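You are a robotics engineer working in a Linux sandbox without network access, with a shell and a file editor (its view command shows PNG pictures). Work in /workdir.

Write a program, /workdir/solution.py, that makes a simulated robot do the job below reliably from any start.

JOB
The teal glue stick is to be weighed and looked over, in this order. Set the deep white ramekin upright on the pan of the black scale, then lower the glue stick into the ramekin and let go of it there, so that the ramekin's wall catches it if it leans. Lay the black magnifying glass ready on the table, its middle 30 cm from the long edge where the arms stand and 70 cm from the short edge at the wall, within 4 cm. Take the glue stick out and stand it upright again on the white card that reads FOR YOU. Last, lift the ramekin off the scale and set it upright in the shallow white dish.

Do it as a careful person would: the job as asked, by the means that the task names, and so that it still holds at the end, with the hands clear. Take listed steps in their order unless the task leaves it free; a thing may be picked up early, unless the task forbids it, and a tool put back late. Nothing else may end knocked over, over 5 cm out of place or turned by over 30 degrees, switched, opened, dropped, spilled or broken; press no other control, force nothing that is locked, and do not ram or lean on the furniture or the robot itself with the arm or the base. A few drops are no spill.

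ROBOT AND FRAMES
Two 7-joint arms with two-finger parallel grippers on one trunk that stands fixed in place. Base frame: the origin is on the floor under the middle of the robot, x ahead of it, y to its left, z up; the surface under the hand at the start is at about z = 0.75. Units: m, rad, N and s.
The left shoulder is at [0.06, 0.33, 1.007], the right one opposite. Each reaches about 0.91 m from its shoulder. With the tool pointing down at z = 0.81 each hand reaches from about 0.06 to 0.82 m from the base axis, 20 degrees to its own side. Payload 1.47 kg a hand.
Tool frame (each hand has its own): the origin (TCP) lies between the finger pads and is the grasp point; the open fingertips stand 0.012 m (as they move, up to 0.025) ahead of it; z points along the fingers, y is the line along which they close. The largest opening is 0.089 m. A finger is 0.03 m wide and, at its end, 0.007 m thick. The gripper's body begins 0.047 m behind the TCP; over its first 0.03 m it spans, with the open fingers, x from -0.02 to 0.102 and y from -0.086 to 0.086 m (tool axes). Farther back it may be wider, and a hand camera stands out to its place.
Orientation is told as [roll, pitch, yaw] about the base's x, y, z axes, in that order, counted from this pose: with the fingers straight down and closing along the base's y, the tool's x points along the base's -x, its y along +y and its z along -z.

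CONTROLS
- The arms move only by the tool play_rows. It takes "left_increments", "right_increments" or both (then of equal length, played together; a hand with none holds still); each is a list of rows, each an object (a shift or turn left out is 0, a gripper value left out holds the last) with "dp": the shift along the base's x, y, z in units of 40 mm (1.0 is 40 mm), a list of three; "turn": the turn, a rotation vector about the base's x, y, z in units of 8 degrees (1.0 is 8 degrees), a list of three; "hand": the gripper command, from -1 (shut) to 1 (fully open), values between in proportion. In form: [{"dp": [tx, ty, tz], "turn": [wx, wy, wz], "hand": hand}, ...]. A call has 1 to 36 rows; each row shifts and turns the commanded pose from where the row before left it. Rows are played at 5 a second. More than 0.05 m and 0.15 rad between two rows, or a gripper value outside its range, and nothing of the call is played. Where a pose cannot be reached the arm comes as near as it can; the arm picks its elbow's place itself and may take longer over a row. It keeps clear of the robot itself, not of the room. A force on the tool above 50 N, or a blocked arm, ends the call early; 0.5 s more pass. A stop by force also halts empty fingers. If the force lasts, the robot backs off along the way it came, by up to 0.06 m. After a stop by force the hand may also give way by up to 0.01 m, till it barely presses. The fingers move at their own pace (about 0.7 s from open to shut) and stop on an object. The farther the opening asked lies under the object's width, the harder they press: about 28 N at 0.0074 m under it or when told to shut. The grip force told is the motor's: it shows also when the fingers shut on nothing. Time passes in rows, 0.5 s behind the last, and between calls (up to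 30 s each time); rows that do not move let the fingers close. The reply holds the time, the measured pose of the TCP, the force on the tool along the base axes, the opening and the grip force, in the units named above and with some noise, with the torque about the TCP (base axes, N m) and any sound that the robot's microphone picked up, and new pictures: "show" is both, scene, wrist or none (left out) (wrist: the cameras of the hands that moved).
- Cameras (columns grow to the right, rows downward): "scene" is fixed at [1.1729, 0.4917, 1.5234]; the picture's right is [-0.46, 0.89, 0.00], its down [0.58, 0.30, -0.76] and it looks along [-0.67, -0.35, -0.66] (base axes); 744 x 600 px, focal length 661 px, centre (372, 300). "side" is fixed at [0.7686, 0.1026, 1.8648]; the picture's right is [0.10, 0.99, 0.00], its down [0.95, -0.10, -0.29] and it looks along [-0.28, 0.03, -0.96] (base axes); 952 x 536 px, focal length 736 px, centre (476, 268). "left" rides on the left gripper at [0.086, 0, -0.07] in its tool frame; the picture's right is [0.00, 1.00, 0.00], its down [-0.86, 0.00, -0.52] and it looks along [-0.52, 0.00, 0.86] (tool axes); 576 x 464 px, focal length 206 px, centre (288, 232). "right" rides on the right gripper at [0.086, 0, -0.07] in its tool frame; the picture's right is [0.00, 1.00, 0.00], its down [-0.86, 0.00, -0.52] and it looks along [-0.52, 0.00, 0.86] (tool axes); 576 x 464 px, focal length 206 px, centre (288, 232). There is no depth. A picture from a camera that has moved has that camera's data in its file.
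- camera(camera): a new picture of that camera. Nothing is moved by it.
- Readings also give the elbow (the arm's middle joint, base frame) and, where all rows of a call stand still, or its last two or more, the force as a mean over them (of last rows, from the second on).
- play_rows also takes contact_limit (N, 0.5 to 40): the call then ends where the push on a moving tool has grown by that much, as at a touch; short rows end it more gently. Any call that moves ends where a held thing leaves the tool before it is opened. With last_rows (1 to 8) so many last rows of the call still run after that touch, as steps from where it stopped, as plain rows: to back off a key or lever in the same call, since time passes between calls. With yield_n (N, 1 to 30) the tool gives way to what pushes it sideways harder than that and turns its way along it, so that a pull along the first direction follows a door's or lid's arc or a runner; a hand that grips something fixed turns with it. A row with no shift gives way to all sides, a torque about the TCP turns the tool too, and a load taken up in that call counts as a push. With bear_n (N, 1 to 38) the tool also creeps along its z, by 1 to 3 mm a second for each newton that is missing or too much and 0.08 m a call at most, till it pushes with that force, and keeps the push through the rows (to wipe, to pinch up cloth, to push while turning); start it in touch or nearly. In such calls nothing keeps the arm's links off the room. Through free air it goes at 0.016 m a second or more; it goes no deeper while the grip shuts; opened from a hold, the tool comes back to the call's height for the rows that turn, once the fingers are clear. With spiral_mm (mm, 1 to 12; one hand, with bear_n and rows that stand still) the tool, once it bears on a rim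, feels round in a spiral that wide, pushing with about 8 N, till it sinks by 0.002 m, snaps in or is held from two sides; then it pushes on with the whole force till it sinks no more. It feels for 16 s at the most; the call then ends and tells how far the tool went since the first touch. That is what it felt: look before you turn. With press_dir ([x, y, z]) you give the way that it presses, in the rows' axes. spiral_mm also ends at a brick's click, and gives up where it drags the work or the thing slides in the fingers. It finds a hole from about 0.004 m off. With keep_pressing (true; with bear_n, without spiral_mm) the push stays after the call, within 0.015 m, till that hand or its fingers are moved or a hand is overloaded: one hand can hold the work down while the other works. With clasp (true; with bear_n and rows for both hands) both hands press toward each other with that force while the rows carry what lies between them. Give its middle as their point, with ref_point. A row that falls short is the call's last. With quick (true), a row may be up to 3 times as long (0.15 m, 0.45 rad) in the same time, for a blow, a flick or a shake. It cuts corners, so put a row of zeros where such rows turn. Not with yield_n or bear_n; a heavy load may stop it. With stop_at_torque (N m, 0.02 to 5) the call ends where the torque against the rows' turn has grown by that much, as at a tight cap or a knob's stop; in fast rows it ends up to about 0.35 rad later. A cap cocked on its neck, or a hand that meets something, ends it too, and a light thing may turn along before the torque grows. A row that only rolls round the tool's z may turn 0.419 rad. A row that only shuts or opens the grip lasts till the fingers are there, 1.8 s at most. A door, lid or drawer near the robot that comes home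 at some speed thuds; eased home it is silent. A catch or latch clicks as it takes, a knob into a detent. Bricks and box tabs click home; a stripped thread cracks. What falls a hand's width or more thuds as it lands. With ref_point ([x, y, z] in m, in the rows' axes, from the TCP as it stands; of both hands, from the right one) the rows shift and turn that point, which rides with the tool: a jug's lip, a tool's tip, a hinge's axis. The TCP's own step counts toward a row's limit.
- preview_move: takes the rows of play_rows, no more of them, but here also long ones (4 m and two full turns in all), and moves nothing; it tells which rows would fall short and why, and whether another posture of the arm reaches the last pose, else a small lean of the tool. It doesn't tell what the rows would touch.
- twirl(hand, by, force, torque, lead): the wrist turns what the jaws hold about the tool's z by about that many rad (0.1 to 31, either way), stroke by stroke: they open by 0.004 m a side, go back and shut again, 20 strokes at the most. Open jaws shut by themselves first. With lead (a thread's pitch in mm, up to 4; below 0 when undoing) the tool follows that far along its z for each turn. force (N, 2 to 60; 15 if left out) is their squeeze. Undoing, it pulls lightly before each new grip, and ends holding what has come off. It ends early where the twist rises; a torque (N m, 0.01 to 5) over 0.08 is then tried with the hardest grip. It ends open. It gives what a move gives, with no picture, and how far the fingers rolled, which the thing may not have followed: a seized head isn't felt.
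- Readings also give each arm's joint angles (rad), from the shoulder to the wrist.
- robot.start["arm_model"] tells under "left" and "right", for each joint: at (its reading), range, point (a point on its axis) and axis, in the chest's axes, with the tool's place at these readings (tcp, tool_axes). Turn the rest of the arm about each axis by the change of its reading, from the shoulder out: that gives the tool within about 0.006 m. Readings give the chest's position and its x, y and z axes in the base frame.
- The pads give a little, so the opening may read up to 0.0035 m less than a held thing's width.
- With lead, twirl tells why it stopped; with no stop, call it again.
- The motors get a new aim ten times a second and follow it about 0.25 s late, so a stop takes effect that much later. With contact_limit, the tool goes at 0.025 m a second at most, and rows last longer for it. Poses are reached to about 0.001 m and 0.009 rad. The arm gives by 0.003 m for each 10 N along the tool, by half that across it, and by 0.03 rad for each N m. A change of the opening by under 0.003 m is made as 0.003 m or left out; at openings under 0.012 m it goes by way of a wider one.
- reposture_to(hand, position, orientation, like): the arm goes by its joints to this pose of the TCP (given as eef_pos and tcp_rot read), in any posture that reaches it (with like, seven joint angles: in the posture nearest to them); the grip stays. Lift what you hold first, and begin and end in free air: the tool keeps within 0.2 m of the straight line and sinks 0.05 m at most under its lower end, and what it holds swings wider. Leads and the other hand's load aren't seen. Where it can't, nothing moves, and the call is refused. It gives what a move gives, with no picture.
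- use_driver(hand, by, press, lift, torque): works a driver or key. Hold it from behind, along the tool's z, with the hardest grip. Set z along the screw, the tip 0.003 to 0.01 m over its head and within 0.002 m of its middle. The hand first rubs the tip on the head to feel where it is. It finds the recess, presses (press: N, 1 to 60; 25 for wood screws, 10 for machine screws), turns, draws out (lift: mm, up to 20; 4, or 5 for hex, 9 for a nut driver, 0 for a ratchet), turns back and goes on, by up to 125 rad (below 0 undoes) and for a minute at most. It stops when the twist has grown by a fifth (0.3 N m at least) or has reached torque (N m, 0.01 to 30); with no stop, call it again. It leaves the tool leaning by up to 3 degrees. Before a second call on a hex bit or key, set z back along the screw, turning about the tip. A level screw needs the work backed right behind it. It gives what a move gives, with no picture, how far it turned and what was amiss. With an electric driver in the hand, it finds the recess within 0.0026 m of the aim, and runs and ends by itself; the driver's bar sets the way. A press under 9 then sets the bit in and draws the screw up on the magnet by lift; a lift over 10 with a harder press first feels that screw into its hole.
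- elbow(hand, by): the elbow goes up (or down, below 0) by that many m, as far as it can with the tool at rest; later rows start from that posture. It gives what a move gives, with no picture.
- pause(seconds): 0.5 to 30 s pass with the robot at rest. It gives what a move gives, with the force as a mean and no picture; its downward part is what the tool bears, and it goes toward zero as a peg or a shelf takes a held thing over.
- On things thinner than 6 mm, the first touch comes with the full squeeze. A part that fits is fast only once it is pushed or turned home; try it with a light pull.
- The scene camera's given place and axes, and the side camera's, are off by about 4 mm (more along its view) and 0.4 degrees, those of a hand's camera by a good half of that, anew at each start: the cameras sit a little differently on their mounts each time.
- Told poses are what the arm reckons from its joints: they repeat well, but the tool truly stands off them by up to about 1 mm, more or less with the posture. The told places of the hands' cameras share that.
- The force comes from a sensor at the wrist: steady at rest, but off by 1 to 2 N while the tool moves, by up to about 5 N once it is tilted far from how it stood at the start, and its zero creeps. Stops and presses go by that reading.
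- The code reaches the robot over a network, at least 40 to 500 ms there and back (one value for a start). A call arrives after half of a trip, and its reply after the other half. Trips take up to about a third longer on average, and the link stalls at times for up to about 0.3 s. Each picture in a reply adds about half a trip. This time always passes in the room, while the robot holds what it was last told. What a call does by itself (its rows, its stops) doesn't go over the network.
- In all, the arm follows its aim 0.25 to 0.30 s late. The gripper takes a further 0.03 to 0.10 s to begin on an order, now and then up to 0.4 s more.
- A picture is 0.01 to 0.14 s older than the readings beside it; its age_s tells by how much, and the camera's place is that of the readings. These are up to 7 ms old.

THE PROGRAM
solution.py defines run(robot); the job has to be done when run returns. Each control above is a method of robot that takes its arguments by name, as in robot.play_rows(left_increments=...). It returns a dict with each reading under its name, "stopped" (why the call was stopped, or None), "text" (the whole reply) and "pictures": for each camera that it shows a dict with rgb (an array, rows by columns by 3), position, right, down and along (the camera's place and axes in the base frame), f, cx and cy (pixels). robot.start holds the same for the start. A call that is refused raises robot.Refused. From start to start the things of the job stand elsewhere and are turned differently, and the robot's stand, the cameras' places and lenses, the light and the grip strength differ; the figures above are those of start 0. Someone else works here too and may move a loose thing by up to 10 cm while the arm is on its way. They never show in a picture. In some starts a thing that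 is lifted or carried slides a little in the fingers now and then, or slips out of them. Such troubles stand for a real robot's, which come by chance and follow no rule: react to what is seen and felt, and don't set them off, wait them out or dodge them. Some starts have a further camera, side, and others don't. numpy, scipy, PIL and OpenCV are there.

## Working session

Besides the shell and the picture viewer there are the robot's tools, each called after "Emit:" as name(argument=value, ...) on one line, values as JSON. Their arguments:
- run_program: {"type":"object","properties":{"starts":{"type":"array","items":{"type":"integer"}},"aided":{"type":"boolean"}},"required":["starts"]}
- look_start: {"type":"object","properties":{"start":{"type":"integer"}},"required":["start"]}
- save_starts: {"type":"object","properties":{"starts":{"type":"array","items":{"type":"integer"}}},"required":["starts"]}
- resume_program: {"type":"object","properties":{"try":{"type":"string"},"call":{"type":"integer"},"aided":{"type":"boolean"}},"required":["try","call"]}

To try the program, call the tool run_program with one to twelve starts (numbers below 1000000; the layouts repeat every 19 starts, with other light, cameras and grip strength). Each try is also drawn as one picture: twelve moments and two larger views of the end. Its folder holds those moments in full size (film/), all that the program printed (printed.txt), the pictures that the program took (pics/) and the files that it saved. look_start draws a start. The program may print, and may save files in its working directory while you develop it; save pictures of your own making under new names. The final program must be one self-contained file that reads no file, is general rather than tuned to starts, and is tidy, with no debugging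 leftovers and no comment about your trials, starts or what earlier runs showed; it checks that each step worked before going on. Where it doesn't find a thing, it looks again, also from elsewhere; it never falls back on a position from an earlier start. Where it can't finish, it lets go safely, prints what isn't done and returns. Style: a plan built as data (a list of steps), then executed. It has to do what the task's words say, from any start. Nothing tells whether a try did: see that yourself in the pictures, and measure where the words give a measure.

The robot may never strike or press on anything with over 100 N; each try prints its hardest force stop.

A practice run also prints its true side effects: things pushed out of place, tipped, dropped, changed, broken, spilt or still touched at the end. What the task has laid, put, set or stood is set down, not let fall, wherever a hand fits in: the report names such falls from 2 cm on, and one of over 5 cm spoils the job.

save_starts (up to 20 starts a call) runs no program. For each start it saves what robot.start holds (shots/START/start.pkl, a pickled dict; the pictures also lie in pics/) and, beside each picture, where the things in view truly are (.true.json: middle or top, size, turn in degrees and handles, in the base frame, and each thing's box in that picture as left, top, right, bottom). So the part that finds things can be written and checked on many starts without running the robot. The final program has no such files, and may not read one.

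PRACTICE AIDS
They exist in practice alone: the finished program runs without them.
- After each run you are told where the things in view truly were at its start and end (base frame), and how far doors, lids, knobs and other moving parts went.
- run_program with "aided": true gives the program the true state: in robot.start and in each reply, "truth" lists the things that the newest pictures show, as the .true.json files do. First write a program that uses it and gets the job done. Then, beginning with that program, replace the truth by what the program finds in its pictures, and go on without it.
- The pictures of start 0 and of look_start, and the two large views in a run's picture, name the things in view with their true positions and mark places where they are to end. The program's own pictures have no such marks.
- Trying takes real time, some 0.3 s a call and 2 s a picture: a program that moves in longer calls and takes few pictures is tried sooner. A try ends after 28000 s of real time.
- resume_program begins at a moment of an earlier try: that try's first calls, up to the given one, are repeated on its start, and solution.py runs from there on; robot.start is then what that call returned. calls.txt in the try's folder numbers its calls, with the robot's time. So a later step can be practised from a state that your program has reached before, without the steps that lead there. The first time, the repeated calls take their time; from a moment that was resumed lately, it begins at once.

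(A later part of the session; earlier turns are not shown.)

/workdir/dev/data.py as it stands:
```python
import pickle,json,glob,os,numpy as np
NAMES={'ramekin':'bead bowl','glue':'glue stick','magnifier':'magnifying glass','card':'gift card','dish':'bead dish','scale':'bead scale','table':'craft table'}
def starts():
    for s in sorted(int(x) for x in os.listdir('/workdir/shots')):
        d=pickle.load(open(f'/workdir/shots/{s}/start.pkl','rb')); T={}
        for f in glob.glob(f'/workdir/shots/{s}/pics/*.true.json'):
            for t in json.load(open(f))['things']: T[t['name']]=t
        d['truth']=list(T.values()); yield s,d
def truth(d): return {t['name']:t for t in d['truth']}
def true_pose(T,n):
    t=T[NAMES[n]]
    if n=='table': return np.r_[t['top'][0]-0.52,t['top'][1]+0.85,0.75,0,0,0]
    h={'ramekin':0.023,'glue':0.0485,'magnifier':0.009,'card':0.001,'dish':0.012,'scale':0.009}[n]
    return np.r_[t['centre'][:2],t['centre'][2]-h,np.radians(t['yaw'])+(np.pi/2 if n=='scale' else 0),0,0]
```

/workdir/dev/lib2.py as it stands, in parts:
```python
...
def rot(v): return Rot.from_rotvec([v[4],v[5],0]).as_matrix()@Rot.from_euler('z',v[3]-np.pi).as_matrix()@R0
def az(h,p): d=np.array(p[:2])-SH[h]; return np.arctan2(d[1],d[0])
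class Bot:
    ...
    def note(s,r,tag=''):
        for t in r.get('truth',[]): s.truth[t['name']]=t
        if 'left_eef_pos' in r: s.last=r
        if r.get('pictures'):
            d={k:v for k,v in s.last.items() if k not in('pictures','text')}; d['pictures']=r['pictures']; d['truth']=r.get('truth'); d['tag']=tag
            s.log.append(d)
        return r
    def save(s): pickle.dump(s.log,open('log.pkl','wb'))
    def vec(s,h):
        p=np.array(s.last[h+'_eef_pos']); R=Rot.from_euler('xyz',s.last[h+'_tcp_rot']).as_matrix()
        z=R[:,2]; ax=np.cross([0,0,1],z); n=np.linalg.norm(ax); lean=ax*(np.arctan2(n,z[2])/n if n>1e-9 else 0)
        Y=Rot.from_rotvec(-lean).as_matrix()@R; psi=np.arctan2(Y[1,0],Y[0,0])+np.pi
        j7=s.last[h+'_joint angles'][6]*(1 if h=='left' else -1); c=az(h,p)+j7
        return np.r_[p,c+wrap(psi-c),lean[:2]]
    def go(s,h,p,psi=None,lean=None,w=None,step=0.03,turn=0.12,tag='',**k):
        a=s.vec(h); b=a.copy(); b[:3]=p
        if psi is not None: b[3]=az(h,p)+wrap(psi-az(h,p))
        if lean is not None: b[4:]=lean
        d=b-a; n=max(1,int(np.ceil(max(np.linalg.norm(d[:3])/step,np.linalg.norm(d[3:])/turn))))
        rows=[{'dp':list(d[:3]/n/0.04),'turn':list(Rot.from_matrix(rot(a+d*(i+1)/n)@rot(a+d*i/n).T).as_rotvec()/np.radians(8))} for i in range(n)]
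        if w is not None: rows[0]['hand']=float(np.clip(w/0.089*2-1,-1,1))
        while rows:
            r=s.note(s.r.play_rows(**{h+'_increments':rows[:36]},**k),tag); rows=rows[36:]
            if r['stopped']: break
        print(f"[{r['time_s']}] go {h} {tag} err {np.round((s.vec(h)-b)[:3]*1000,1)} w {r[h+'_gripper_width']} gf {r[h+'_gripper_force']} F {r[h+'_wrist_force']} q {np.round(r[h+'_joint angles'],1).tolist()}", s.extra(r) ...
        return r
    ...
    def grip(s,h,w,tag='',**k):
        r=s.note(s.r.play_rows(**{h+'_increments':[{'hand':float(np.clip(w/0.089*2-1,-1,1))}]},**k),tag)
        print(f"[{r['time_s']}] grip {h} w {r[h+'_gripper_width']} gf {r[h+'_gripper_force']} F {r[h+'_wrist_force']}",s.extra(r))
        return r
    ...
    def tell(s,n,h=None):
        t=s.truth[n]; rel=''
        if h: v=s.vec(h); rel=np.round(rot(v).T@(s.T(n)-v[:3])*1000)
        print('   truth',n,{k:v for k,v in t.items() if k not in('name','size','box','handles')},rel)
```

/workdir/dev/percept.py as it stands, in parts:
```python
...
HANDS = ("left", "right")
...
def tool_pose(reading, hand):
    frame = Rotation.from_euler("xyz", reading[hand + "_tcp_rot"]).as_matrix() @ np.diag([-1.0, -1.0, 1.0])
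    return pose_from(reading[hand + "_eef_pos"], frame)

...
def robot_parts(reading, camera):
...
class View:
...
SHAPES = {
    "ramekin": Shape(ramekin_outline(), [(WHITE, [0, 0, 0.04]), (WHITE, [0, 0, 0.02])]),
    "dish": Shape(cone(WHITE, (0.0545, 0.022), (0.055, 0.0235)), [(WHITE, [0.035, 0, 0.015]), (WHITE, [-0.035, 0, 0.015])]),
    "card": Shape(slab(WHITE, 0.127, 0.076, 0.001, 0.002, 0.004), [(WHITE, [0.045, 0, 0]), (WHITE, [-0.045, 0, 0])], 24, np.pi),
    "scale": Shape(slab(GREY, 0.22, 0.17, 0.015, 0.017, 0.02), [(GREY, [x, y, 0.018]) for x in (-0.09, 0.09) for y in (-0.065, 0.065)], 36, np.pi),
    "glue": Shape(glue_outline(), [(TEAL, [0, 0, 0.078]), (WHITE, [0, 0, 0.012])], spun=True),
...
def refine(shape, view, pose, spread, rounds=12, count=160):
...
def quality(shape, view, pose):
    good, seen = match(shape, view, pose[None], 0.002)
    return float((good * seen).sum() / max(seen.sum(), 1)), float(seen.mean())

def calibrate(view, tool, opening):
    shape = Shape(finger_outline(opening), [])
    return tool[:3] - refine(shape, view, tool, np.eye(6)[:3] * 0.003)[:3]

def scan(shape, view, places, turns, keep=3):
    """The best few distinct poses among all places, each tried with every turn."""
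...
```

View /workdir/dev/t.png

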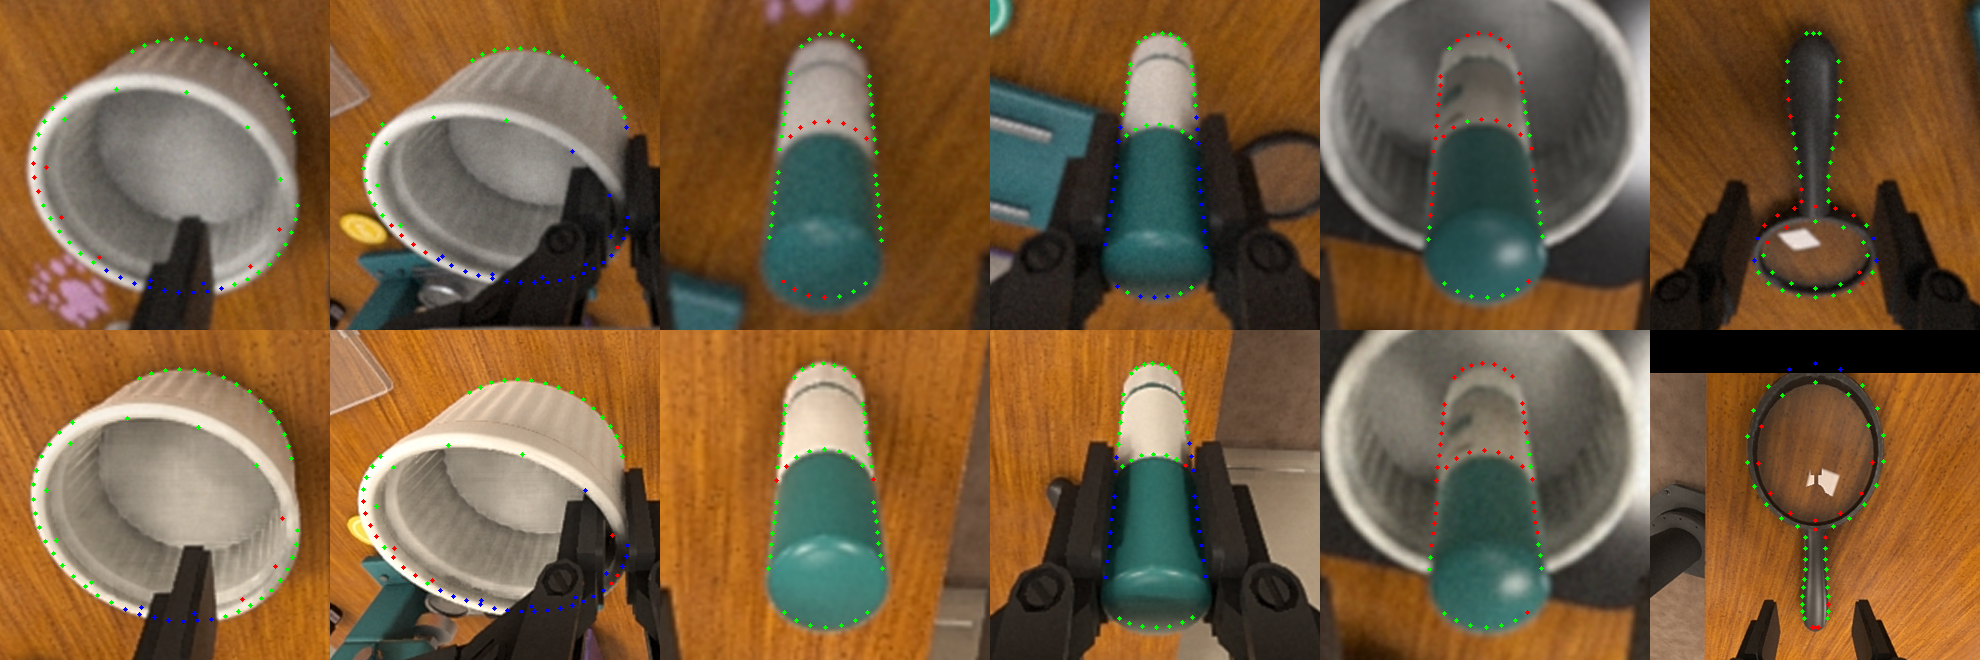

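```bash
cd /workdir; python3 - <<'E'
import re
s=open('dev/percept.py').read()
s=re.sub(r"\nG = dict\(.*\)","\nG = dict(r=0.0125, cap=0.0597, rt=0.0111, zt=0.0965, rf=0.0119, zf=0.0006, rc=0.0119)",s)
s=re.sub(r"\nRM = dict\(.*\)","\nRM = dict(rf=0.0427, zf=0.001, rr=0.045, zr=0.0457, ri=0.0406, zi=0.0457)",s)
s=re.sub(r"\nM = dict\(.*\)","\nM = dict(ro=0.0418, ri=0.0361, z0=0.006, z1=0.0115, c=0.053, w0=0.0085, w1=0.0132)",s)
open('dev/percept.py','w').write(s)
E
cat > dev/t4.py <<'E'
import sys,time; sys.path.insert(0,'dev')
from data import *; from percept import *
np.set_printoptions(precision=2,suppress=True,linewidth=200)
xs,ys=np.meshgrid(np.arange(0.3,0.9,0.004),np.arange(-0.65,0.72,0.004)); places=np.c_[xs.ravel(),ys.ravel(),np.full(xs.size,0.75)]
R={}; tm={}
for s,d in starts():
    T=truth(d); V=[]
    for c,p in d['pictures'].items():
        sh=calibrate(View(c,p,[]),tool_pose(d,c),0.0888) if c in HANDS else 0
        V.append(View(c,p,robot_parts(d,c),sh))
    for n in ('ramekin','glue','magnifier','dish','card','scale'):
        t0=time.time(); S=SHAPES[n]; tp=true_pose(T,n)
        turns=np.c_[np.arange(S.turns)*S.period/S.turns,np.zeros((S.turns,2))]
        sp=np.eye(6)[[0,1,3] if S.turns>1 else [0,1]]*np.array([1,1,1,8,0,0])
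        G=[]
        for v in V:
            for g in scan(S,v,places,turns):
                g=refine(S,v,g,sp*0.003,6,80); q=quality(S,v,g)
                if q[0]>0.4 and all(np.linalg.norm(g[:2]-o[:2])>0.02 for o in G): G.append(g)
        res=[]
        for g in G:
            F=[refine(S,v,g,sp*0.008,8,120) for v in V]; Q=np.array([quality(S,v,f) for v,f in zip(V,F)])
            res.append((np.linalg.norm(g[:2]-tp[:2]),g,Q,np.array([f-tp for f in F])))
        R[s,n]=res; tm.setdefault(n,[]).append(time.time()-t0)
pickle.dump(R,open('dev/t4.pkl','wb')); print({n:round(np.mean(v),2) for n,v in tm.items()})
E
cat > dev/t4b.py <<'E'
import pickle,numpy as np
np.set_printoptions(precision=2,suppress=True,linewidth=200)
R=pickle.load(open('dev/t4.pkl','rb'))
for n in ('ramekin','glue','magnifier','dish','card','scale'):
  for K in (4,3):
    tr=[];fa=[];Q=[];Ee=[];mar=[]
    for (s,m),res in R.items():
        if m!=n: continue
        ev=[((r[2][:K,0]-0.42)*r[2][:K,1]).sum() for r in res]
        t=[e for e,r in zip(ev,res) if r[0]<0.03]; f=[e for e,r in zip(ev,res) if r[0]>=0.03]
        tr.append(max(t,default=-9)); fa.append(max(f,default=-9))
        if tr[-1]-fa[-1]<0.25: print('   close',s,n,K,tr[-1],fa[-1],res[ev.index(fa[-1])][1][:2],res[ev.index(fa[-1])][2].T.ravel())
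        if t: r=res[ev.index(max(t))]; Q.append(np.where(r[2][:,1]>0.6,r[2][:,0],np.nan)); Ee.append(np.where(r[2][:,1]>0.6,np.linalg.norm(r[3][:,:2],axis=1),np.nan))
    print(n,K,'true',np.percentile(tr,[0,10,50]),'false',np.percentile(fa,[50,90,100]),*(('qmin',np.nanmin(Q,0),'qmed',np.nanmedian(Q,0),'err mm med',np.nanmedian(Ee,0)*1000,'max',np.nanmax(Ee,0)*1000) if K==4 else ()))
E
time python3 dev/t4.py; python3 dev/t4b.py
```

```text
Traceback (most recent call last):
  File "/workdir/dev/t4.py", line 12, in <module>
    t0=time.time(); S=SHAPES[n]; tp=true_pose(T,n)
                                    ~~~~~~~~~^^^^^
  File "/workdir/dev/data.py", line 11, in true_pose
    t=T[NAMES[n]]
      ~^^^^^^^^^^
KeyError: 'bead dish'

real	4m34.361s
user	4m33.461s
sys	0m0.200s
Traceback (most recent call last):
  File "/workdir/dev/t4b.py", line 3, in <module>
    R=pickle.load(open('dev/t4.pkl','rb'))
                  ~~~~^^^^^^^^^^^^^^^^^^^
FileNotFoundError: [Errno 2] No such file or directory: 'dev/t4.pkl'
```

```bash
cd /workdir; python3 - <<'E'
s=open('dev/data.py').read()
s=s.replace("""        for f in glob.glob(f'/workdir/shots/{s}/pics/*.true.json'):""","""        for f in glob.glob(f'/workdir/shots/{s%19}/pics/*.true.json')+glob.glob(f'/workdir/shots/{s}/pics/*.true.json'):""")
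open('dev/data.py','w').write(s)
E
time python3 dev/t4.py; python3 dev/t4b.py
```

```text
{'ramekin': np.float64(0.47), 'glue': np.float64(0.25), 'magnifier': np.float64(5.16), 'dish': np.float64(0.31), 'card': np.float64(1.87), 'scale': np.float64(1.42)}
ramekin 4 true [0.6  0.91 1.1 ] false [0.03 0.23 0.39] qmin [0.71 0.55 0.47 0.67] qmed [0.79 0.69 0.64 0.82] err mm med [7.39 3.27 2.69 4.34] max [22.99  7.34  7.09 14.21]
   close 6 ramekin 3 0.5582989832560222 0.4065232289632162 [0.76 0.19] [0.79 0.48 0.   0.09 1.   0.68 0.   0.72]
ramekin 3 true [0.35 0.55 0.71] false [0.04 0.2  0.41]
glue 4 true [0.67 0.76 1.1 ] false [-0.12  0.05  1.08] qmin [0.72 0.5  0.45 0.49] qmed [0.87 0.77 0.66 0.72] err mm med [7.29 1.92 2.27 4.31] max [21.16  8.27  6.36 13.15]
   close 3 glue 3 1.0829855645871629 1.0834312109853708 [0.42 0.2 ] [0.85 0.85 0.64 0.   1.   1.   1.   0.02]
   close 30 glue 3 1.2052945574592142 1.2004496675379137 [0.43 0.32] [0.86 0.87 0.73 0.11 1.   1.   1.   1.  ]
glue 3 true [0.4  0.57 0.84] false [-0.09  0.05  1.2 ]
   close 13 magnifier 4 0.4563912145441228 0.4388103498979049 [0.48 0.49] [0.58 0.41 0.63 0.67 1.   0.45 1.   0.29]
   close 30 magnifier 4 -0.15162606742165297 -0.3173283387964422 [0.82 0.44] [0.3  0.47 0.18 0.28 1.   0.38 0.31 1.  ]
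magnifier 4 true [-0.15  0.1   0.44] false [-0.45 -0.16  0.44] qmin [0.41 0.36 0.29 0.22] qmed [0.58 0.49 0.51 0.59] err mm med [8.87 2.58 1.64 3.94] max [27.33  7.93  3.84  9.24]
   close 2 magnifier 3 -0.004902316006747065 -0.13149513938210222 [0.84 0.48] [0.27 0.48 0.39 0.27 1.   0.38 0.07 0.38]
   close 7 magnifier 3 0.09842433582652702 -0.11331223851984196 [0.84 0.48] [0.25 0.54 0.   0.15 0.95 0.38 0.   1.  ]
   close 13 magnifier 3 0.38355069247159085 0.36657147494229414 [0.48 0.49] [0.58 0.41 0.63 0.67 1.   0.45 1.   0.29]
   close 15 magnifier 3 0.23967927135120737 -0.005652952367609191 [0.86 0.49] [0.   0.41 0.41 0.16 0.   0.38 0.13 0.36]
   close 21 magnifier 3 -0.013520310141823505 -0.17126924063942647 [0.82 0.5 ] [0.44 0.24 0.   0.14 0.4  1.   0.   1.  ]
   close 22 magnifier 3 0.1411376120827415 -0.09903305123069067 [0.84 0.53] [0.31 0.45 0.   0.2  1.   0.49 0.   1.  ]
   close 30 magnifier 3 0.04733773248845889 -0.17582020863619718 [0.82 0.44] [0.3  0.47 0.18 0.28 1.   0.38 0.31 1.  ]
magnifier 3 true [-0.11  0.04  0.31] false [-0.32 -0.07  0.37]
dish 4 true [0.96 1.5  1.84] false [-0.02  0.17  0.26] qmin [0.74 0.88 0.84 0.9 ] qmed [0.94 0.92 0.92 0.94] err mm med [7.42 1.4  4.02 3.93] max [20.95  4.28 10.05 11.21]
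dish 3 true [0.96 1.   1.36] false [0.01 0.16 0.28]
card 4 true [1.02 1.48 1.81] false [0.08 0.24 1.23] qmin [0.79 0.86 0.81 0.91] qmed [0.94 0.91 0.92 0.94] err mm med [7.49 1.2  3.44 4.18] max [20.34  3.24  8.83 11.87]
   close 30 card 3 1.2866925849914552 1.2105077381134033 [ 0.48 -0.39] [0.86 0.93 0.83 0.44 1.   1.   0.65 1.  ]
card 3 true [0.94 1.01 1.34] false [-0.01  0.09  1.21]
scale 4 true [0.53 0.93 1.14] false [0.09 0.21 0.34] qmin [0.43 0.53 0.53 0.73] qmed [0.76 0.68 0.71 0.8 ] err mm med [6.78 1.91 1.99 3.85] max [23.87  6.57  5.35  9.83]
   close 4 scale 3 0.3013023376464844 0.10526784992218022 [0.82 0.57] [0.32 0.37 0.67 0.41 1.   0.7  1.   0.55]
scale 3 true [0.3  0.62 0.84] false [-0.04  0.11  0.18]
real	6m14.332s
user	6m10.776s
sys	0m0.302s
```

```bash
cd /workdir; cp solution.py dev/aided1.py; cat > solution.py <<'E'
import sys; sys.path.insert(0,'/workdir/dev')
from lib2 import *
import aided1 as A
def run(robot):
    out=sys.stdout; sys.stdout=open('log.txt','w')
    b=Bot(robot); h='left'
    b.go('right',[0.40,-0.35,1.05])
    b.go(h,[0.45,0.33,1.05],2.1*np.sign(b.last['left_joint angles'][6]))
    for n in (A.GLUE,A.RAM,A.MAG,A.GLUE):
        s=n[:4]+':'
        for k in range(3):
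            v=b.vec(h); b.go(h,[v[0],v[1],max(v[2],0.93)])
            p,psi,lean,w=A.grasp(b,h,n); a=az(h,p); c0=b.T(n)
            if b.truth[n]['tilt']>30: s+=' lying'; break
            b.go(h,[p[0]-0.02*np.cos(a),p[1]-0.02*np.sin(a),0.93],psi,lean,w=w,show='wrist')
            p,psi,lean,w=A.grasp(b,h,n)
            b.go(h,p+[0,0,0.07],psi,lean); tr=[b.T(n)]
            for i in range(3): b.note(robot.pause(seconds=0.5)); tr.append(b.T(n))
            if np.linalg.norm(tr[-1]-c0)>0.005: s+=f' moved{[round(1000*np.linalg.norm(t-c0)) for t in tr]}'; continue
            b.go(h,p); r=b.grip(h,0); t0=r['time_s']; last=None
            for i in range(9):
                r=b.go(h,p+[0,0,0.03]-0.06*(i%2)*A.u(a+0.3),step=0.015); v=b.vec(h)
                rel=np.r_[np.round(rot(v).T@(b.T(n)-v[:3])*1000),b.truth[n]['tilt']].astype(int)
                if last is None or abs(rel-last).max()>2: s+=f" {r['time_s']-t0:.0f}s{rel.tolist()}".replace(', ',','); last=rel
                if r['stopped'] or r[h+'_gripper_width']<0.003:
                    b.note(robot.pause(seconds=2)); b.note(robot.camera(camera='scene'),'lost'); s+=f" LOST tilt{b.truth[n]['tilt']}"; b.tell(n); break
            else:
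                b.go(h,p-[0,0,0.003],step=0.004,contact_limit=2); b.grip(h,w); break
        print(s,file=out)
    b.save()
E
```

```text
(no output)
```

Emit:
run_program(starts=[21,23,5,6,8,10], aided=true)

```text
start 21: the program ran to its end; ended at 135 s after 78 calls; force stops 0; side effects: none; picture: runs/007_start21/film.png
truly, at the start (base frame, m): bead bowl middle [0.774, 0.208, 0.773], turned 36.0 degrees; bead scale pan top [0.578, -0.01, 0.768], turned -90.0 degrees; glue stick middle [0.444, 0.231, 0.798], turned 36.0 degrees; magnifying glass middle [0.592, 0.405, 0.759], turned -93.0 degrees; craft table top [0.92, -0.01, 0.75], turned 90.0 degrees; gift card middle [0.455, -0.401, 0.751], turned 158.0 degrees; dish top [0.524, -0.254, 0.758], turned 46.0 degrees; bead scale tare button middle [0.474, -0.065, 0.769], slid to -0.0 (shut 0.0, open 0.002); bead dish middle [0.524, -0.254, 0.762], turned 46.0 degrees; bead scale middle [0.56, -0.01, 0.759], turned -90.0 degrees; rubber stamp middle [0.68, -0.24, 0.786], turned -90.0 degrees; ink pad middle [0.74, -0.14, 0.757], turned 90.0 degrees; green travel loom middle [0.678, -0.348, 0.765], turned 178.0 degrees
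truly, at the end (base frame, m): bead bowl middle [0.777, 0.208, 0.773], turned 37.0 degrees; bead scale pan top [0.578, -0.01, 0.768], turned -90.0 degrees; glue stick middle [0.443, 0.232, 0.798], turned 36.0 degrees; magnifying glass middle [0.592, 0.405, 0.759], turned -93.0 degrees; craft table top [0.92, -0.01, 0.75], turned 90.0 degrees; gift card middle [0.455, -0.401, 0.751], turned 158.0 degrees; dish top [0.524, -0.254, 0.758], turned 46.0 degrees; bead scale middle [0.56, -0.01, 0.759], turned -90.0 degrees; bead scale tare button middle [0.474, -0.065, 0.769], slid to -0.0 (shut 0.0, open 0.002); bead dish middle [0.524, -0.254, 0.762], turned 46.0 degrees; finished badge middle [0.795, 0.31, 0.754], turned -80.0 degrees; green travel loom middle [0.678, -0.348, 0.765], turned 178.0 degrees; rubber stamp middle [0.68, -0.24, 0.786], turned -90.0 degrees; badge blank middle [0.865, 0.315, 0.754], turned -78.0 degrees
truly, parts that move: bead scale tare button slides from 0 (shut) to 2 (open) mm: -0 at the start, -0 to -0 on the way, -0 at the end; press lever turns from 0 (shut) to 62 (open) degrees: -0 at the start, -0 to -0 on the way, -0 at the end; start key of the curing box slides from 0 (shut) to 2 (open) mm: -0 at the start, -0 to -0 on the way, -0 at the end; press ram slides from 0 (shut) to 22 (open) mm: 0 at the start, 0 to 0 on the way, 0 at the end; bead box lid turns from 0 (shut) to 186 (open) degrees: 186 at the start, 186 to 186 on the way, 186 at the end; sliding die slides from 0 (shut) to 100 (open) mm: 0 at the start, 0 to 0 on the way, 0 at the end; curing drawer slides from 0 (shut) to 115 (open) mm: 0 at the start, 0 to 0 on the way, 0 at the end
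glue: 1s[-1,0,32,0]
bead: 1s[0,-40,23,0]
magn: 1s[36,-1,19,0]
glue: 1s[0,0,31,0]

start 23: the program ran to its end; ended at 132 s after 78 calls; force stops 0; side effects: none; picture: runs/007_start23/film.png
truly, at the start (base frame, m): bead bowl middle [0.705, 0.23, 0.773], turned 19.0 degrees; bead scale pan top [0.578, -0.06, 0.768], turned -90.0 degrees; glue stick middle [0.69, 0.092, 0.798], turned 12.0 degrees; magnifying glass middle [0.46, 0.189, 0.759], turned 110.0 degrees; craft table top [0.92, -0.06, 0.75], turned 90.0 degrees; gift card middle [0.5, -0.367, 0.751], turned 163.0 degrees; dish top [0.593, -0.227, 0.758], turned 178.0 degrees; bead scale tare button middle [0.474, -0.115, 0.769], slid to -0.0 (shut 0.0, open 0.002); bead scale middle [0.56, -0.06, 0.759], turned -90.0 degrees; bead dish middle [0.593, -0.227, 0.762], turned 178.0 degrees; rubber stamp middle [0.68, -0.29, 0.786], turned -90.0 degrees; ink pad middle [0.74, -0.19, 0.757], turned 90.0 degrees
truly, at the end (base frame, m): bead bowl middle [0.708, 0.23, 0.773], turned 18.0 degrees; bead scale pan top [0.578, -0.06, 0.768], turned -90.0 degrees; glue stick middle [0.692, 0.091, 0.798], turned 13.0 degrees; magnifying glass middle [0.461, 0.189, 0.759], turned 109.0 degrees; craft table top [0.92, -0.06, 0.75], turned 90.0 degrees; gift card middle [0.5, -0.367, 0.751], turned 163.0 degrees; dish top [0.593, -0.227, 0.758], turned 178.0 degrees; bead scale middle [0.56, -0.06, 0.759], turned -90.0 degrees; finished badge middle [0.795, 0.26, 0.754], turned -80.0 degrees; bead box lid middle [0.886, 0.02, 0.759], turned to 186.0 degrees (shut 0.0, open 186.0); badge blank middle [0.865, 0.265, 0.754], turned -78.0 degrees; letter bead middle [0.952, 0.111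, 0.755], turned -85.0 degrees; letter bead middle [0.954, 0.103, 0.755], turned 12.0 degrees; letter bead middle [0.957, 0.086, 0.755], turned 93.0 degrees; letter bead middle [0.958, 0.078, 0.755], turned 104.0 degrees; letter bead middle [0.957, 0.127, 0.755], turned 3.0 degrees
truly, parts that move: bead scale tare button slides from 0 (shut) to 2 (open) mm: -0 at the start, -0 to -0 on the way, -0 at the end; start key of the curing box slides from 0 (shut) to 2 (open) mm: -0 at the start, -0 to -0 on the way, -0 at the end; press lever turns from 0 (shut) to 62 (open) degrees: -0 at the start, -0 to -0 on the way, -0 at the end; bead box lid turns from 0 (shut) to 186 (open) degrees: 186 at the start, 186 to 186 on the way, 186 at the end; press ram slides from 0 (shut) to 22 (open) mm: 0 at the start, 0 to 0 on the way, 0 at the end; sliding die slides from 0 (shut) to 100 (open) mm: 0 at the start, 0 to 0 on the way, 0 at the end
glue: 1s[0,0,31,0] 3s[0,0,34,0]
bead: 1s[1,-40,22,0]
magn: 1s[-35,-1,19,0]
glue: 1s[-1,-1,32,0]

start 5: the program ran to its end; ended at 116 s after 78 calls; force stops 0; side effects: none; picture: runs/007_start5/film.png
truly, at the start (base frame, m): bead bowl middle [0.444, 0.254, 0.773], turned 90.0 degrees; bead scale pan top [0.578, -0.06, 0.768], turned -90.0 degrees; glue stick middle [0.683, 0.164, 0.798], turned 127.0 degrees; magnifying glass middle [0.443, 0.463, 0.759], turned -91.0 degrees; craft table top [0.92, -0.06, 0.75], turned 90.0 degrees; gift card middle [0.47, -0.27, 0.751], turned 90.0 degrees; dish top [0.568, -0.288, 0.758], turned -176.0 degrees; bead scale tare button middle [0.474, -0.115, 0.769], slid to -0.0 (shut 0.0, open 0.002); bead scale middle [0.56, -0.06, 0.759], turned -90.0 degrees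; bead dish middle [0.568, -0.288, 0.762], turned -176.0 degrees; rubber stamp middle [0.68, -0.29, 0.786], turned -90.0 degrees; ink pad middle [0.74, -0.19, 0.757], turned 90.0 degrees
truly, at the end (base frame, m): bead bowl middle [0.446, 0.254, 0.773], turned 90.0 degrees; bead scale pan top [0.578, -0.06, 0.768], turned -90.0 degrees; glue stick middle [0.684, 0.166, 0.798], turned 127.0 degrees; magnifying glass middle [0.444, 0.463, 0.759], turned -91.0 degrees; craft table top [0.92, -0.06, 0.75], turned 90.0 degrees; gift card middle [0.47, -0.27, 0.751], turned 90.0 degrees; dish top [0.568, -0.288, 0.758], turned -176.0 degrees; finished badge middle [0.795, 0.26, 0.754], turned -80.0 degrees; badge blank middle [0.865, 0.265, 0.754], turned -78.0 degrees; bead box lid middle [0.886, 0.021, 0.759], turned to 186.0 degrees (shut 0.0, open 186.0); bead scale middle [0.56, -0.06, 0.759], turned -90.0 degrees; sliding die middle [0.851, 0.37, 0.773], slid to 0.0 (shut 0.0, open 0.1); badge blank middle [0.93, 0.265, 0.754], turned -98.0 degrees; press ram middle [0.87, 0.37, 0.838], slid to 0.0 (shut 0.0, open 0.022); badge press middle [0.83, 0.37, 0.815], turned -90.0 degrees; letter bead middle [0.952, 0.111, 0.755], turned -85.0 degrees
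truly, parts that move: bead scale tare button slides from 0 (shut) to 2 (open) mm: -0 at the start, -0 to -0 on the way, -0 at the end; start key of the curing box slides from 0 (shut) to 2 (open) mm: -0 at the start, -0 to -0 on the way, -0 at the end; press lever turns from 0 (shut) to 62 (open) degrees: -0 at the start, -0 to -0 on the way, -0 at the end; press ram slides from 0 (shut) to 22 (open) mm: 0 at the start, 0 to 0 on the way, 0 at the end; bead box lid turns from 0 (shut) to 186 (open) degrees: 186 at the start, 186 to 186 on the way, 186 at the end; sliding die slides from 0 (shut) to 100 (open) mm: 0 at the start, 0 to 0 on the way, 0 at the end; curing drawer slides from 0 (shut) to 115 (open) mm: 0 at the start, 0 to 0 on the way, 0 at the end
glue: 1s[-2,0,32,0]
bead: 1s[0,-40,23,0]
magn: 1s[35,1,18,1]
glue: 1s[0,0,32,0]

start 6: the program ran to its end; ended at 136 s after 78 calls; force stops 0; side effects: none; picture: runs/007_start6/film.png
truly, at the start (base frame, m): bead bowl middle [0.729, 0.148, 0.773], turned 42.0 degrees; bead scale pan top [0.578, -0.06, 0.768], turned -90.0 degrees; glue stick middle [0.622, 0.114, 0.798], turned 67.0 degrees; magnifying glass middle [0.493, 0.296, 0.759], turned -57.0 degrees; craft table top [0.92, -0.06, 0.75], turned 90.0 degrees; gift card middle [0.492, -0.392, 0.751], turned 95.0 degrees; dish top [0.573, -0.252, 0.758], turned 2.0 degrees; bead scale tare button middle [0.474, -0.115, 0.769], slid to -0.0 (shut 0.0, open 0.002); bead dish middle [0.573, -0.252, 0.762], turned 2.0 degrees; bead scale middle [0.56, -0.06, 0.759], turned -90.0 degrees; rubber stamp middle [0.68, -0.29, 0.786], turned -90.0 degrees; gel curing box plug middle [0.7, 0.79, 0.9], turned 0.0 degrees; ink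 pad middle [0.74, -0.19, 0.757], turned 90.0 degrees; green travel loom middle [0.678, -0.398, 0.765], turned 178.0 degrees
truly, at the end (base frame, m): bead bowl middle [0.731, 0.146, 0.773], turned 41.0 degrees; bead scale pan top [0.578, -0.06, 0.768], turned -90.0 degrees; glue stick middle [0.623, 0.115, 0.798], turned 66.0 degrees; magnifying glass middle [0.494, 0.296, 0.759], turned -57.0 degrees; craft table top [0.92, -0.06, 0.75], turned 90.0 degrees; gift card middle [0.492, -0.392, 0.751], turned 95.0 degrees; dish top [0.573, -0.252, 0.758], turned 2.0 degrees; bead scale middle [0.56, -0.06, 0.759], turned -90.0 degrees; finished badge middle [0.795, 0.26, 0.754], turned -80.0 degrees; bead scale tare button middle [0.474, -0.115, 0.769], slid to -0.0 (shut 0.0, open 0.002); bead box lid middle [0.886, 0.021, 0.759], turned to 186.0 degrees (shut 0.0, open 186.0); badge blank middle [0.865, 0.265, 0.754], turned -78.0 degrees; ink pad middle [0.74, -0.19, 0.757], turned 90.0 degrees; letter bead middle [0.952, 0.111, 0.755], turned -85.0 degrees; letter bead middle [0.954, 0.104, 0.755], turned 12.0 degrees; letter bead middle [0.957, 0.128, 0.755], turned 3.0 degrees
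truly, parts that move: bead scale tare button slides from 0 (shut) to 2 (open) mm: -0 at the start, -0 to -0 on the way, -0 at the end; start key of the curing box slides from 0 (shut) to 2 (open) mm: -0 at the start, -0 to -0 on the way, -0 at the end; press lever turns from 0 (shut) to 62 (open) degrees: -0 at the start, -0 to -0 on the way, -0 at the end; bead box lid turns from 0 (shut) to 186 (open) degrees: 186 at the start, 186 to 186 on the way, 186 at the end; press ram slides from 0 (shut) to 22 (open) mm: 0 at the start, 0 to 0 on the way, 0 at the end; sliding die slides from 0 (shut) to 100 (open) mm: 0 at the start, 0 to 0 on the way, 0 at the end; curing drawer slides from 0 (shut) to 115 (open) mm: 0 at the start, 0 to 0 on the way, 0 at the end
glue: 1s[-1,0,32,0]
bead: 1s[0,40,22,0] 8s[-1,39,28,1]
magn: 1s[35,0,20,0]
glue: 1s[0,0,32,0]

start 8: the program ran to its end; ended at 138 s after 78 calls; force stops 0; side effects: none; picture: runs/007_start8/film.png
truly, at the start (base frame, m): bead bowl middle [0.521, 0.533, 0.773], turned 147.0 degrees; bead scale pan top [0.528, 0.04, 0.768], turned -90.0 degrees; glue stick middle [0.599, 0.178, 0.798], turned -109.0 degrees; magnifying glass middle [0.546, 0.27, 0.759], turned 6.0 degrees; craft table top [0.87, 0.04, 0.75], turned 90.0 degrees; gift card middle [0.429, -0.296, 0.751], turned 98.0 degrees; dish top [0.456, -0.132, 0.758], turned 7.0 degrees; bead scale tare button middle [0.424, -0.015, 0.769], slid to -0.0 (shut 0.0, open 0.002); bead dish middle [0.456, -0.132, 0.762], turned 7.0 degrees; bead scale middle [0.51, 0.04, 0.759], turned -90.0 degrees; press lever middle [0.807, 0.47, 0.94], turned to -0.0 degrees (shut 0.0, open 62.0); start key of the curing box middle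 [0.705, 0.625, 0.849], slid to -0.0 (shut 0.0, open 0.002); finished badge middle [0.745, 0.36, 0.754], turned -80.0 degrees; rubber stamp middle [0.63, -0.19, 0.786], turned -90.0 degrees; press ram middle [0.82, 0.47, 0.838], slid to 0.0 (shut 0.0, open 0.022)
truly, at the end (base frame, m): bead bowl middle [0.522, 0.535, 0.773], turned 149.0 degrees; bead scale pan top [0.528, 0.04, 0.768], turned -90.0 degrees; glue stick middle [0.599, 0.178, 0.798], turned -109.0 degrees; magnifying glass middle [0.546, 0.27, 0.759], turned 6.0 degrees; craft table top [0.87, 0.04, 0.75], turned 90.0 degrees; gift card middle [0.429, -0.296, 0.751], turned 98.0 degrees; dish top [0.456, -0.132, 0.758], turned 7.0 degrees; bead scale middle [0.51, 0.04, 0.759], turned -90.0 degrees; finished badge middle [0.745, 0.36, 0.754], turned -80.0 degrees; bead box lid middle [0.836, 0.121, 0.759], turned to 186.0 degrees (shut 0.0, open 186.0); bead scale tare button middle [0.424, -0.015, 0.769], slid to -0.0 (shut 0.0, open 0.002); ink pad middle [0.69, -0.09, 0.757], turned 90.0 degrees; badge blank middle [0.815, 0.365, 0.754], turned -78.0 degrees; letter bead middle [0.902, 0.211, 0.755], turned -85.0 degrees; letter bead middle [0.904, 0.204, 0.755], turned 12.0 degrees; letter bead middle [0.907, 0.186, 0.755], turned 93.0 degrees
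truly, parts that move: bead scale tare button slides from 0 (shut) to 2 (open) mm: -0 at the start, -0 to -0 on the way, -0 at the end; press lever turns from 0 (shut) to 62 (open) degrees: -0 at the start, -0 to -0 on the way, -0 at the end; start key of the curing box slides from 0 (shut) to 2 (open) mm: -0 at the start, -0 to -0 on the way, -0 at the end; press ram slides from 0 (shut) to 22 (open) mm: 0 at the start, 0 to 0 on the way, 0 at the end; bead box lid turns from 0 (shut) to 186 (open) degrees: 186 at the start, 186 to 186 on the way, 186 at the end; ink pad lid turns from 0 (shut) to 180 (open) degrees: 180 at the start, 180 to 180 on the way, 180 at the end; curing drawer slides from 0 (shut) to 115 (open) mm: 0 at the start, 0 to 0 on the way, 0 at the end; sliding die slides from 0 (shut) to 100 (open) mm: 0 at the start, 0 to 0 on the way, 0 at the end
glue: 1s[1,0,33,0]
bead: 1s[-1,-39,22,0]
magn: 1s[35,-1,20,1]
glue: 1s[0,0,32,0]

start 10: the program ran to its end; ended at 122 s after 78 calls; force stops 0; side effects: none; picture: runs/007_start10/film.png
truly, at the start (base frame, m): bead bowl middle [0.618, 0.209, 0.773], turned -102.0 degrees; bead scale pan top [0.578, -0.06, 0.768], turned -90.0 degrees; glue stick middle [0.719, 0.077, 0.798], turned -106.0 degrees; magnifying glass middle [0.519, 0.432, 0.759], turned 24.0 degrees; craft table top [0.92, -0.06, 0.75], turned 90.0 degrees; gift card middle [0.524, -0.38, 0.751], turned 150.0 degrees; dish top [0.57, -0.219, 0.758], turned 95.0 degrees; bead scale tare button middle [0.474, -0.115, 0.769], slid to -0.0 (shut 0.0, open 0.002); bead scale middle [0.56, -0.06, 0.759], turned -90.0 degrees; bead dish middle [0.57, -0.219, 0.762], turned 95.0 degrees
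truly, at the end (base frame, m): bead bowl middle [0.62, 0.209, 0.773], turned -102.0 degrees; bead scale pan top [0.578, -0.06, 0.768], turned -90.0 degrees; glue stick middle [0.72, 0.077, 0.798], turned -99.0 degrees; magnifying glass middle [0.518, 0.433, 0.759], turned 24.0 degrees; craft table top [0.92, -0.06, 0.75], turned 90.0 degrees; gift card middle [0.524, -0.38, 0.751], turned 150.0 degrees; dish top [0.57, -0.219, 0.758], turned 95.0 degrees; bead box lid middle [0.886, 0.021, 0.759], turned to 186.0 degrees (shut 0.0, open 186.0); finished badge middle [0.795, 0.26, 0.754], turned -80.0 degrees; bead scale middle [0.56, -0.06, 0.759], turned -90.0 degrees; letter bead middle [0.952, 0.111, 0.755], turned -85.0 degrees; badge blank middle [0.865, 0.265, 0.754], turned -78.0 degrees; letter bead middle [0.957, 0.128, 0.755], turned 3.0 degrees; ink pad middle [0.74, -0.19, 0.757], turned 90.0 degrees; letter bead middle [0.976, -0.024, 0.755], turned -74.0 degrees; badge blank middle [0.93, 0.265, 0.754], turned -98.0 degrees
truly, parts that move: bead scale tare button slides from 0 (shut) to 2 (open) mm: -0 at the start, -0 to -0 on the way, -0 at the end; start key of the curing box slides from 0 (shut) to 2 (open) mm: -0 at the start, -0 to -0 on the way, -0 at the end; press lever turns from 0 (shut) to 62 (open) degrees: -0 at the start, -0 to -0 on the way, -0 at the end; bead box lid turns from 0 (shut) to 186 (open) degrees: 186 at the start, 186 to 186 on the way, 186 at the end; ink pad lid turns from 0 (shut) to 180 (open) degrees: 180 at the start, 180 to 180 on the way, 180 at the end; press ram slides from 0 (shut) to 22 (open) mm: 0 at the start, 0 to 0 on the way, 0 at the end; sliding die slides from 0 (shut) to 100 (open) mm: 0 at the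 start, 0 to 0 on the way, 0 at the end; curing drawer slides from 0 (shut) to 115 (open) mm: 0 at the start, 0 to 0 on the way, 0 at the end
glue: 1s[-8,0,31,0]
bead: 1s[0,-38,26,1]
magn: 1s[36,0,18,0] 12s[35,0,23,5]
glue: 1s[-8,-1,31,0] 12s[-8,0,35,0]
```

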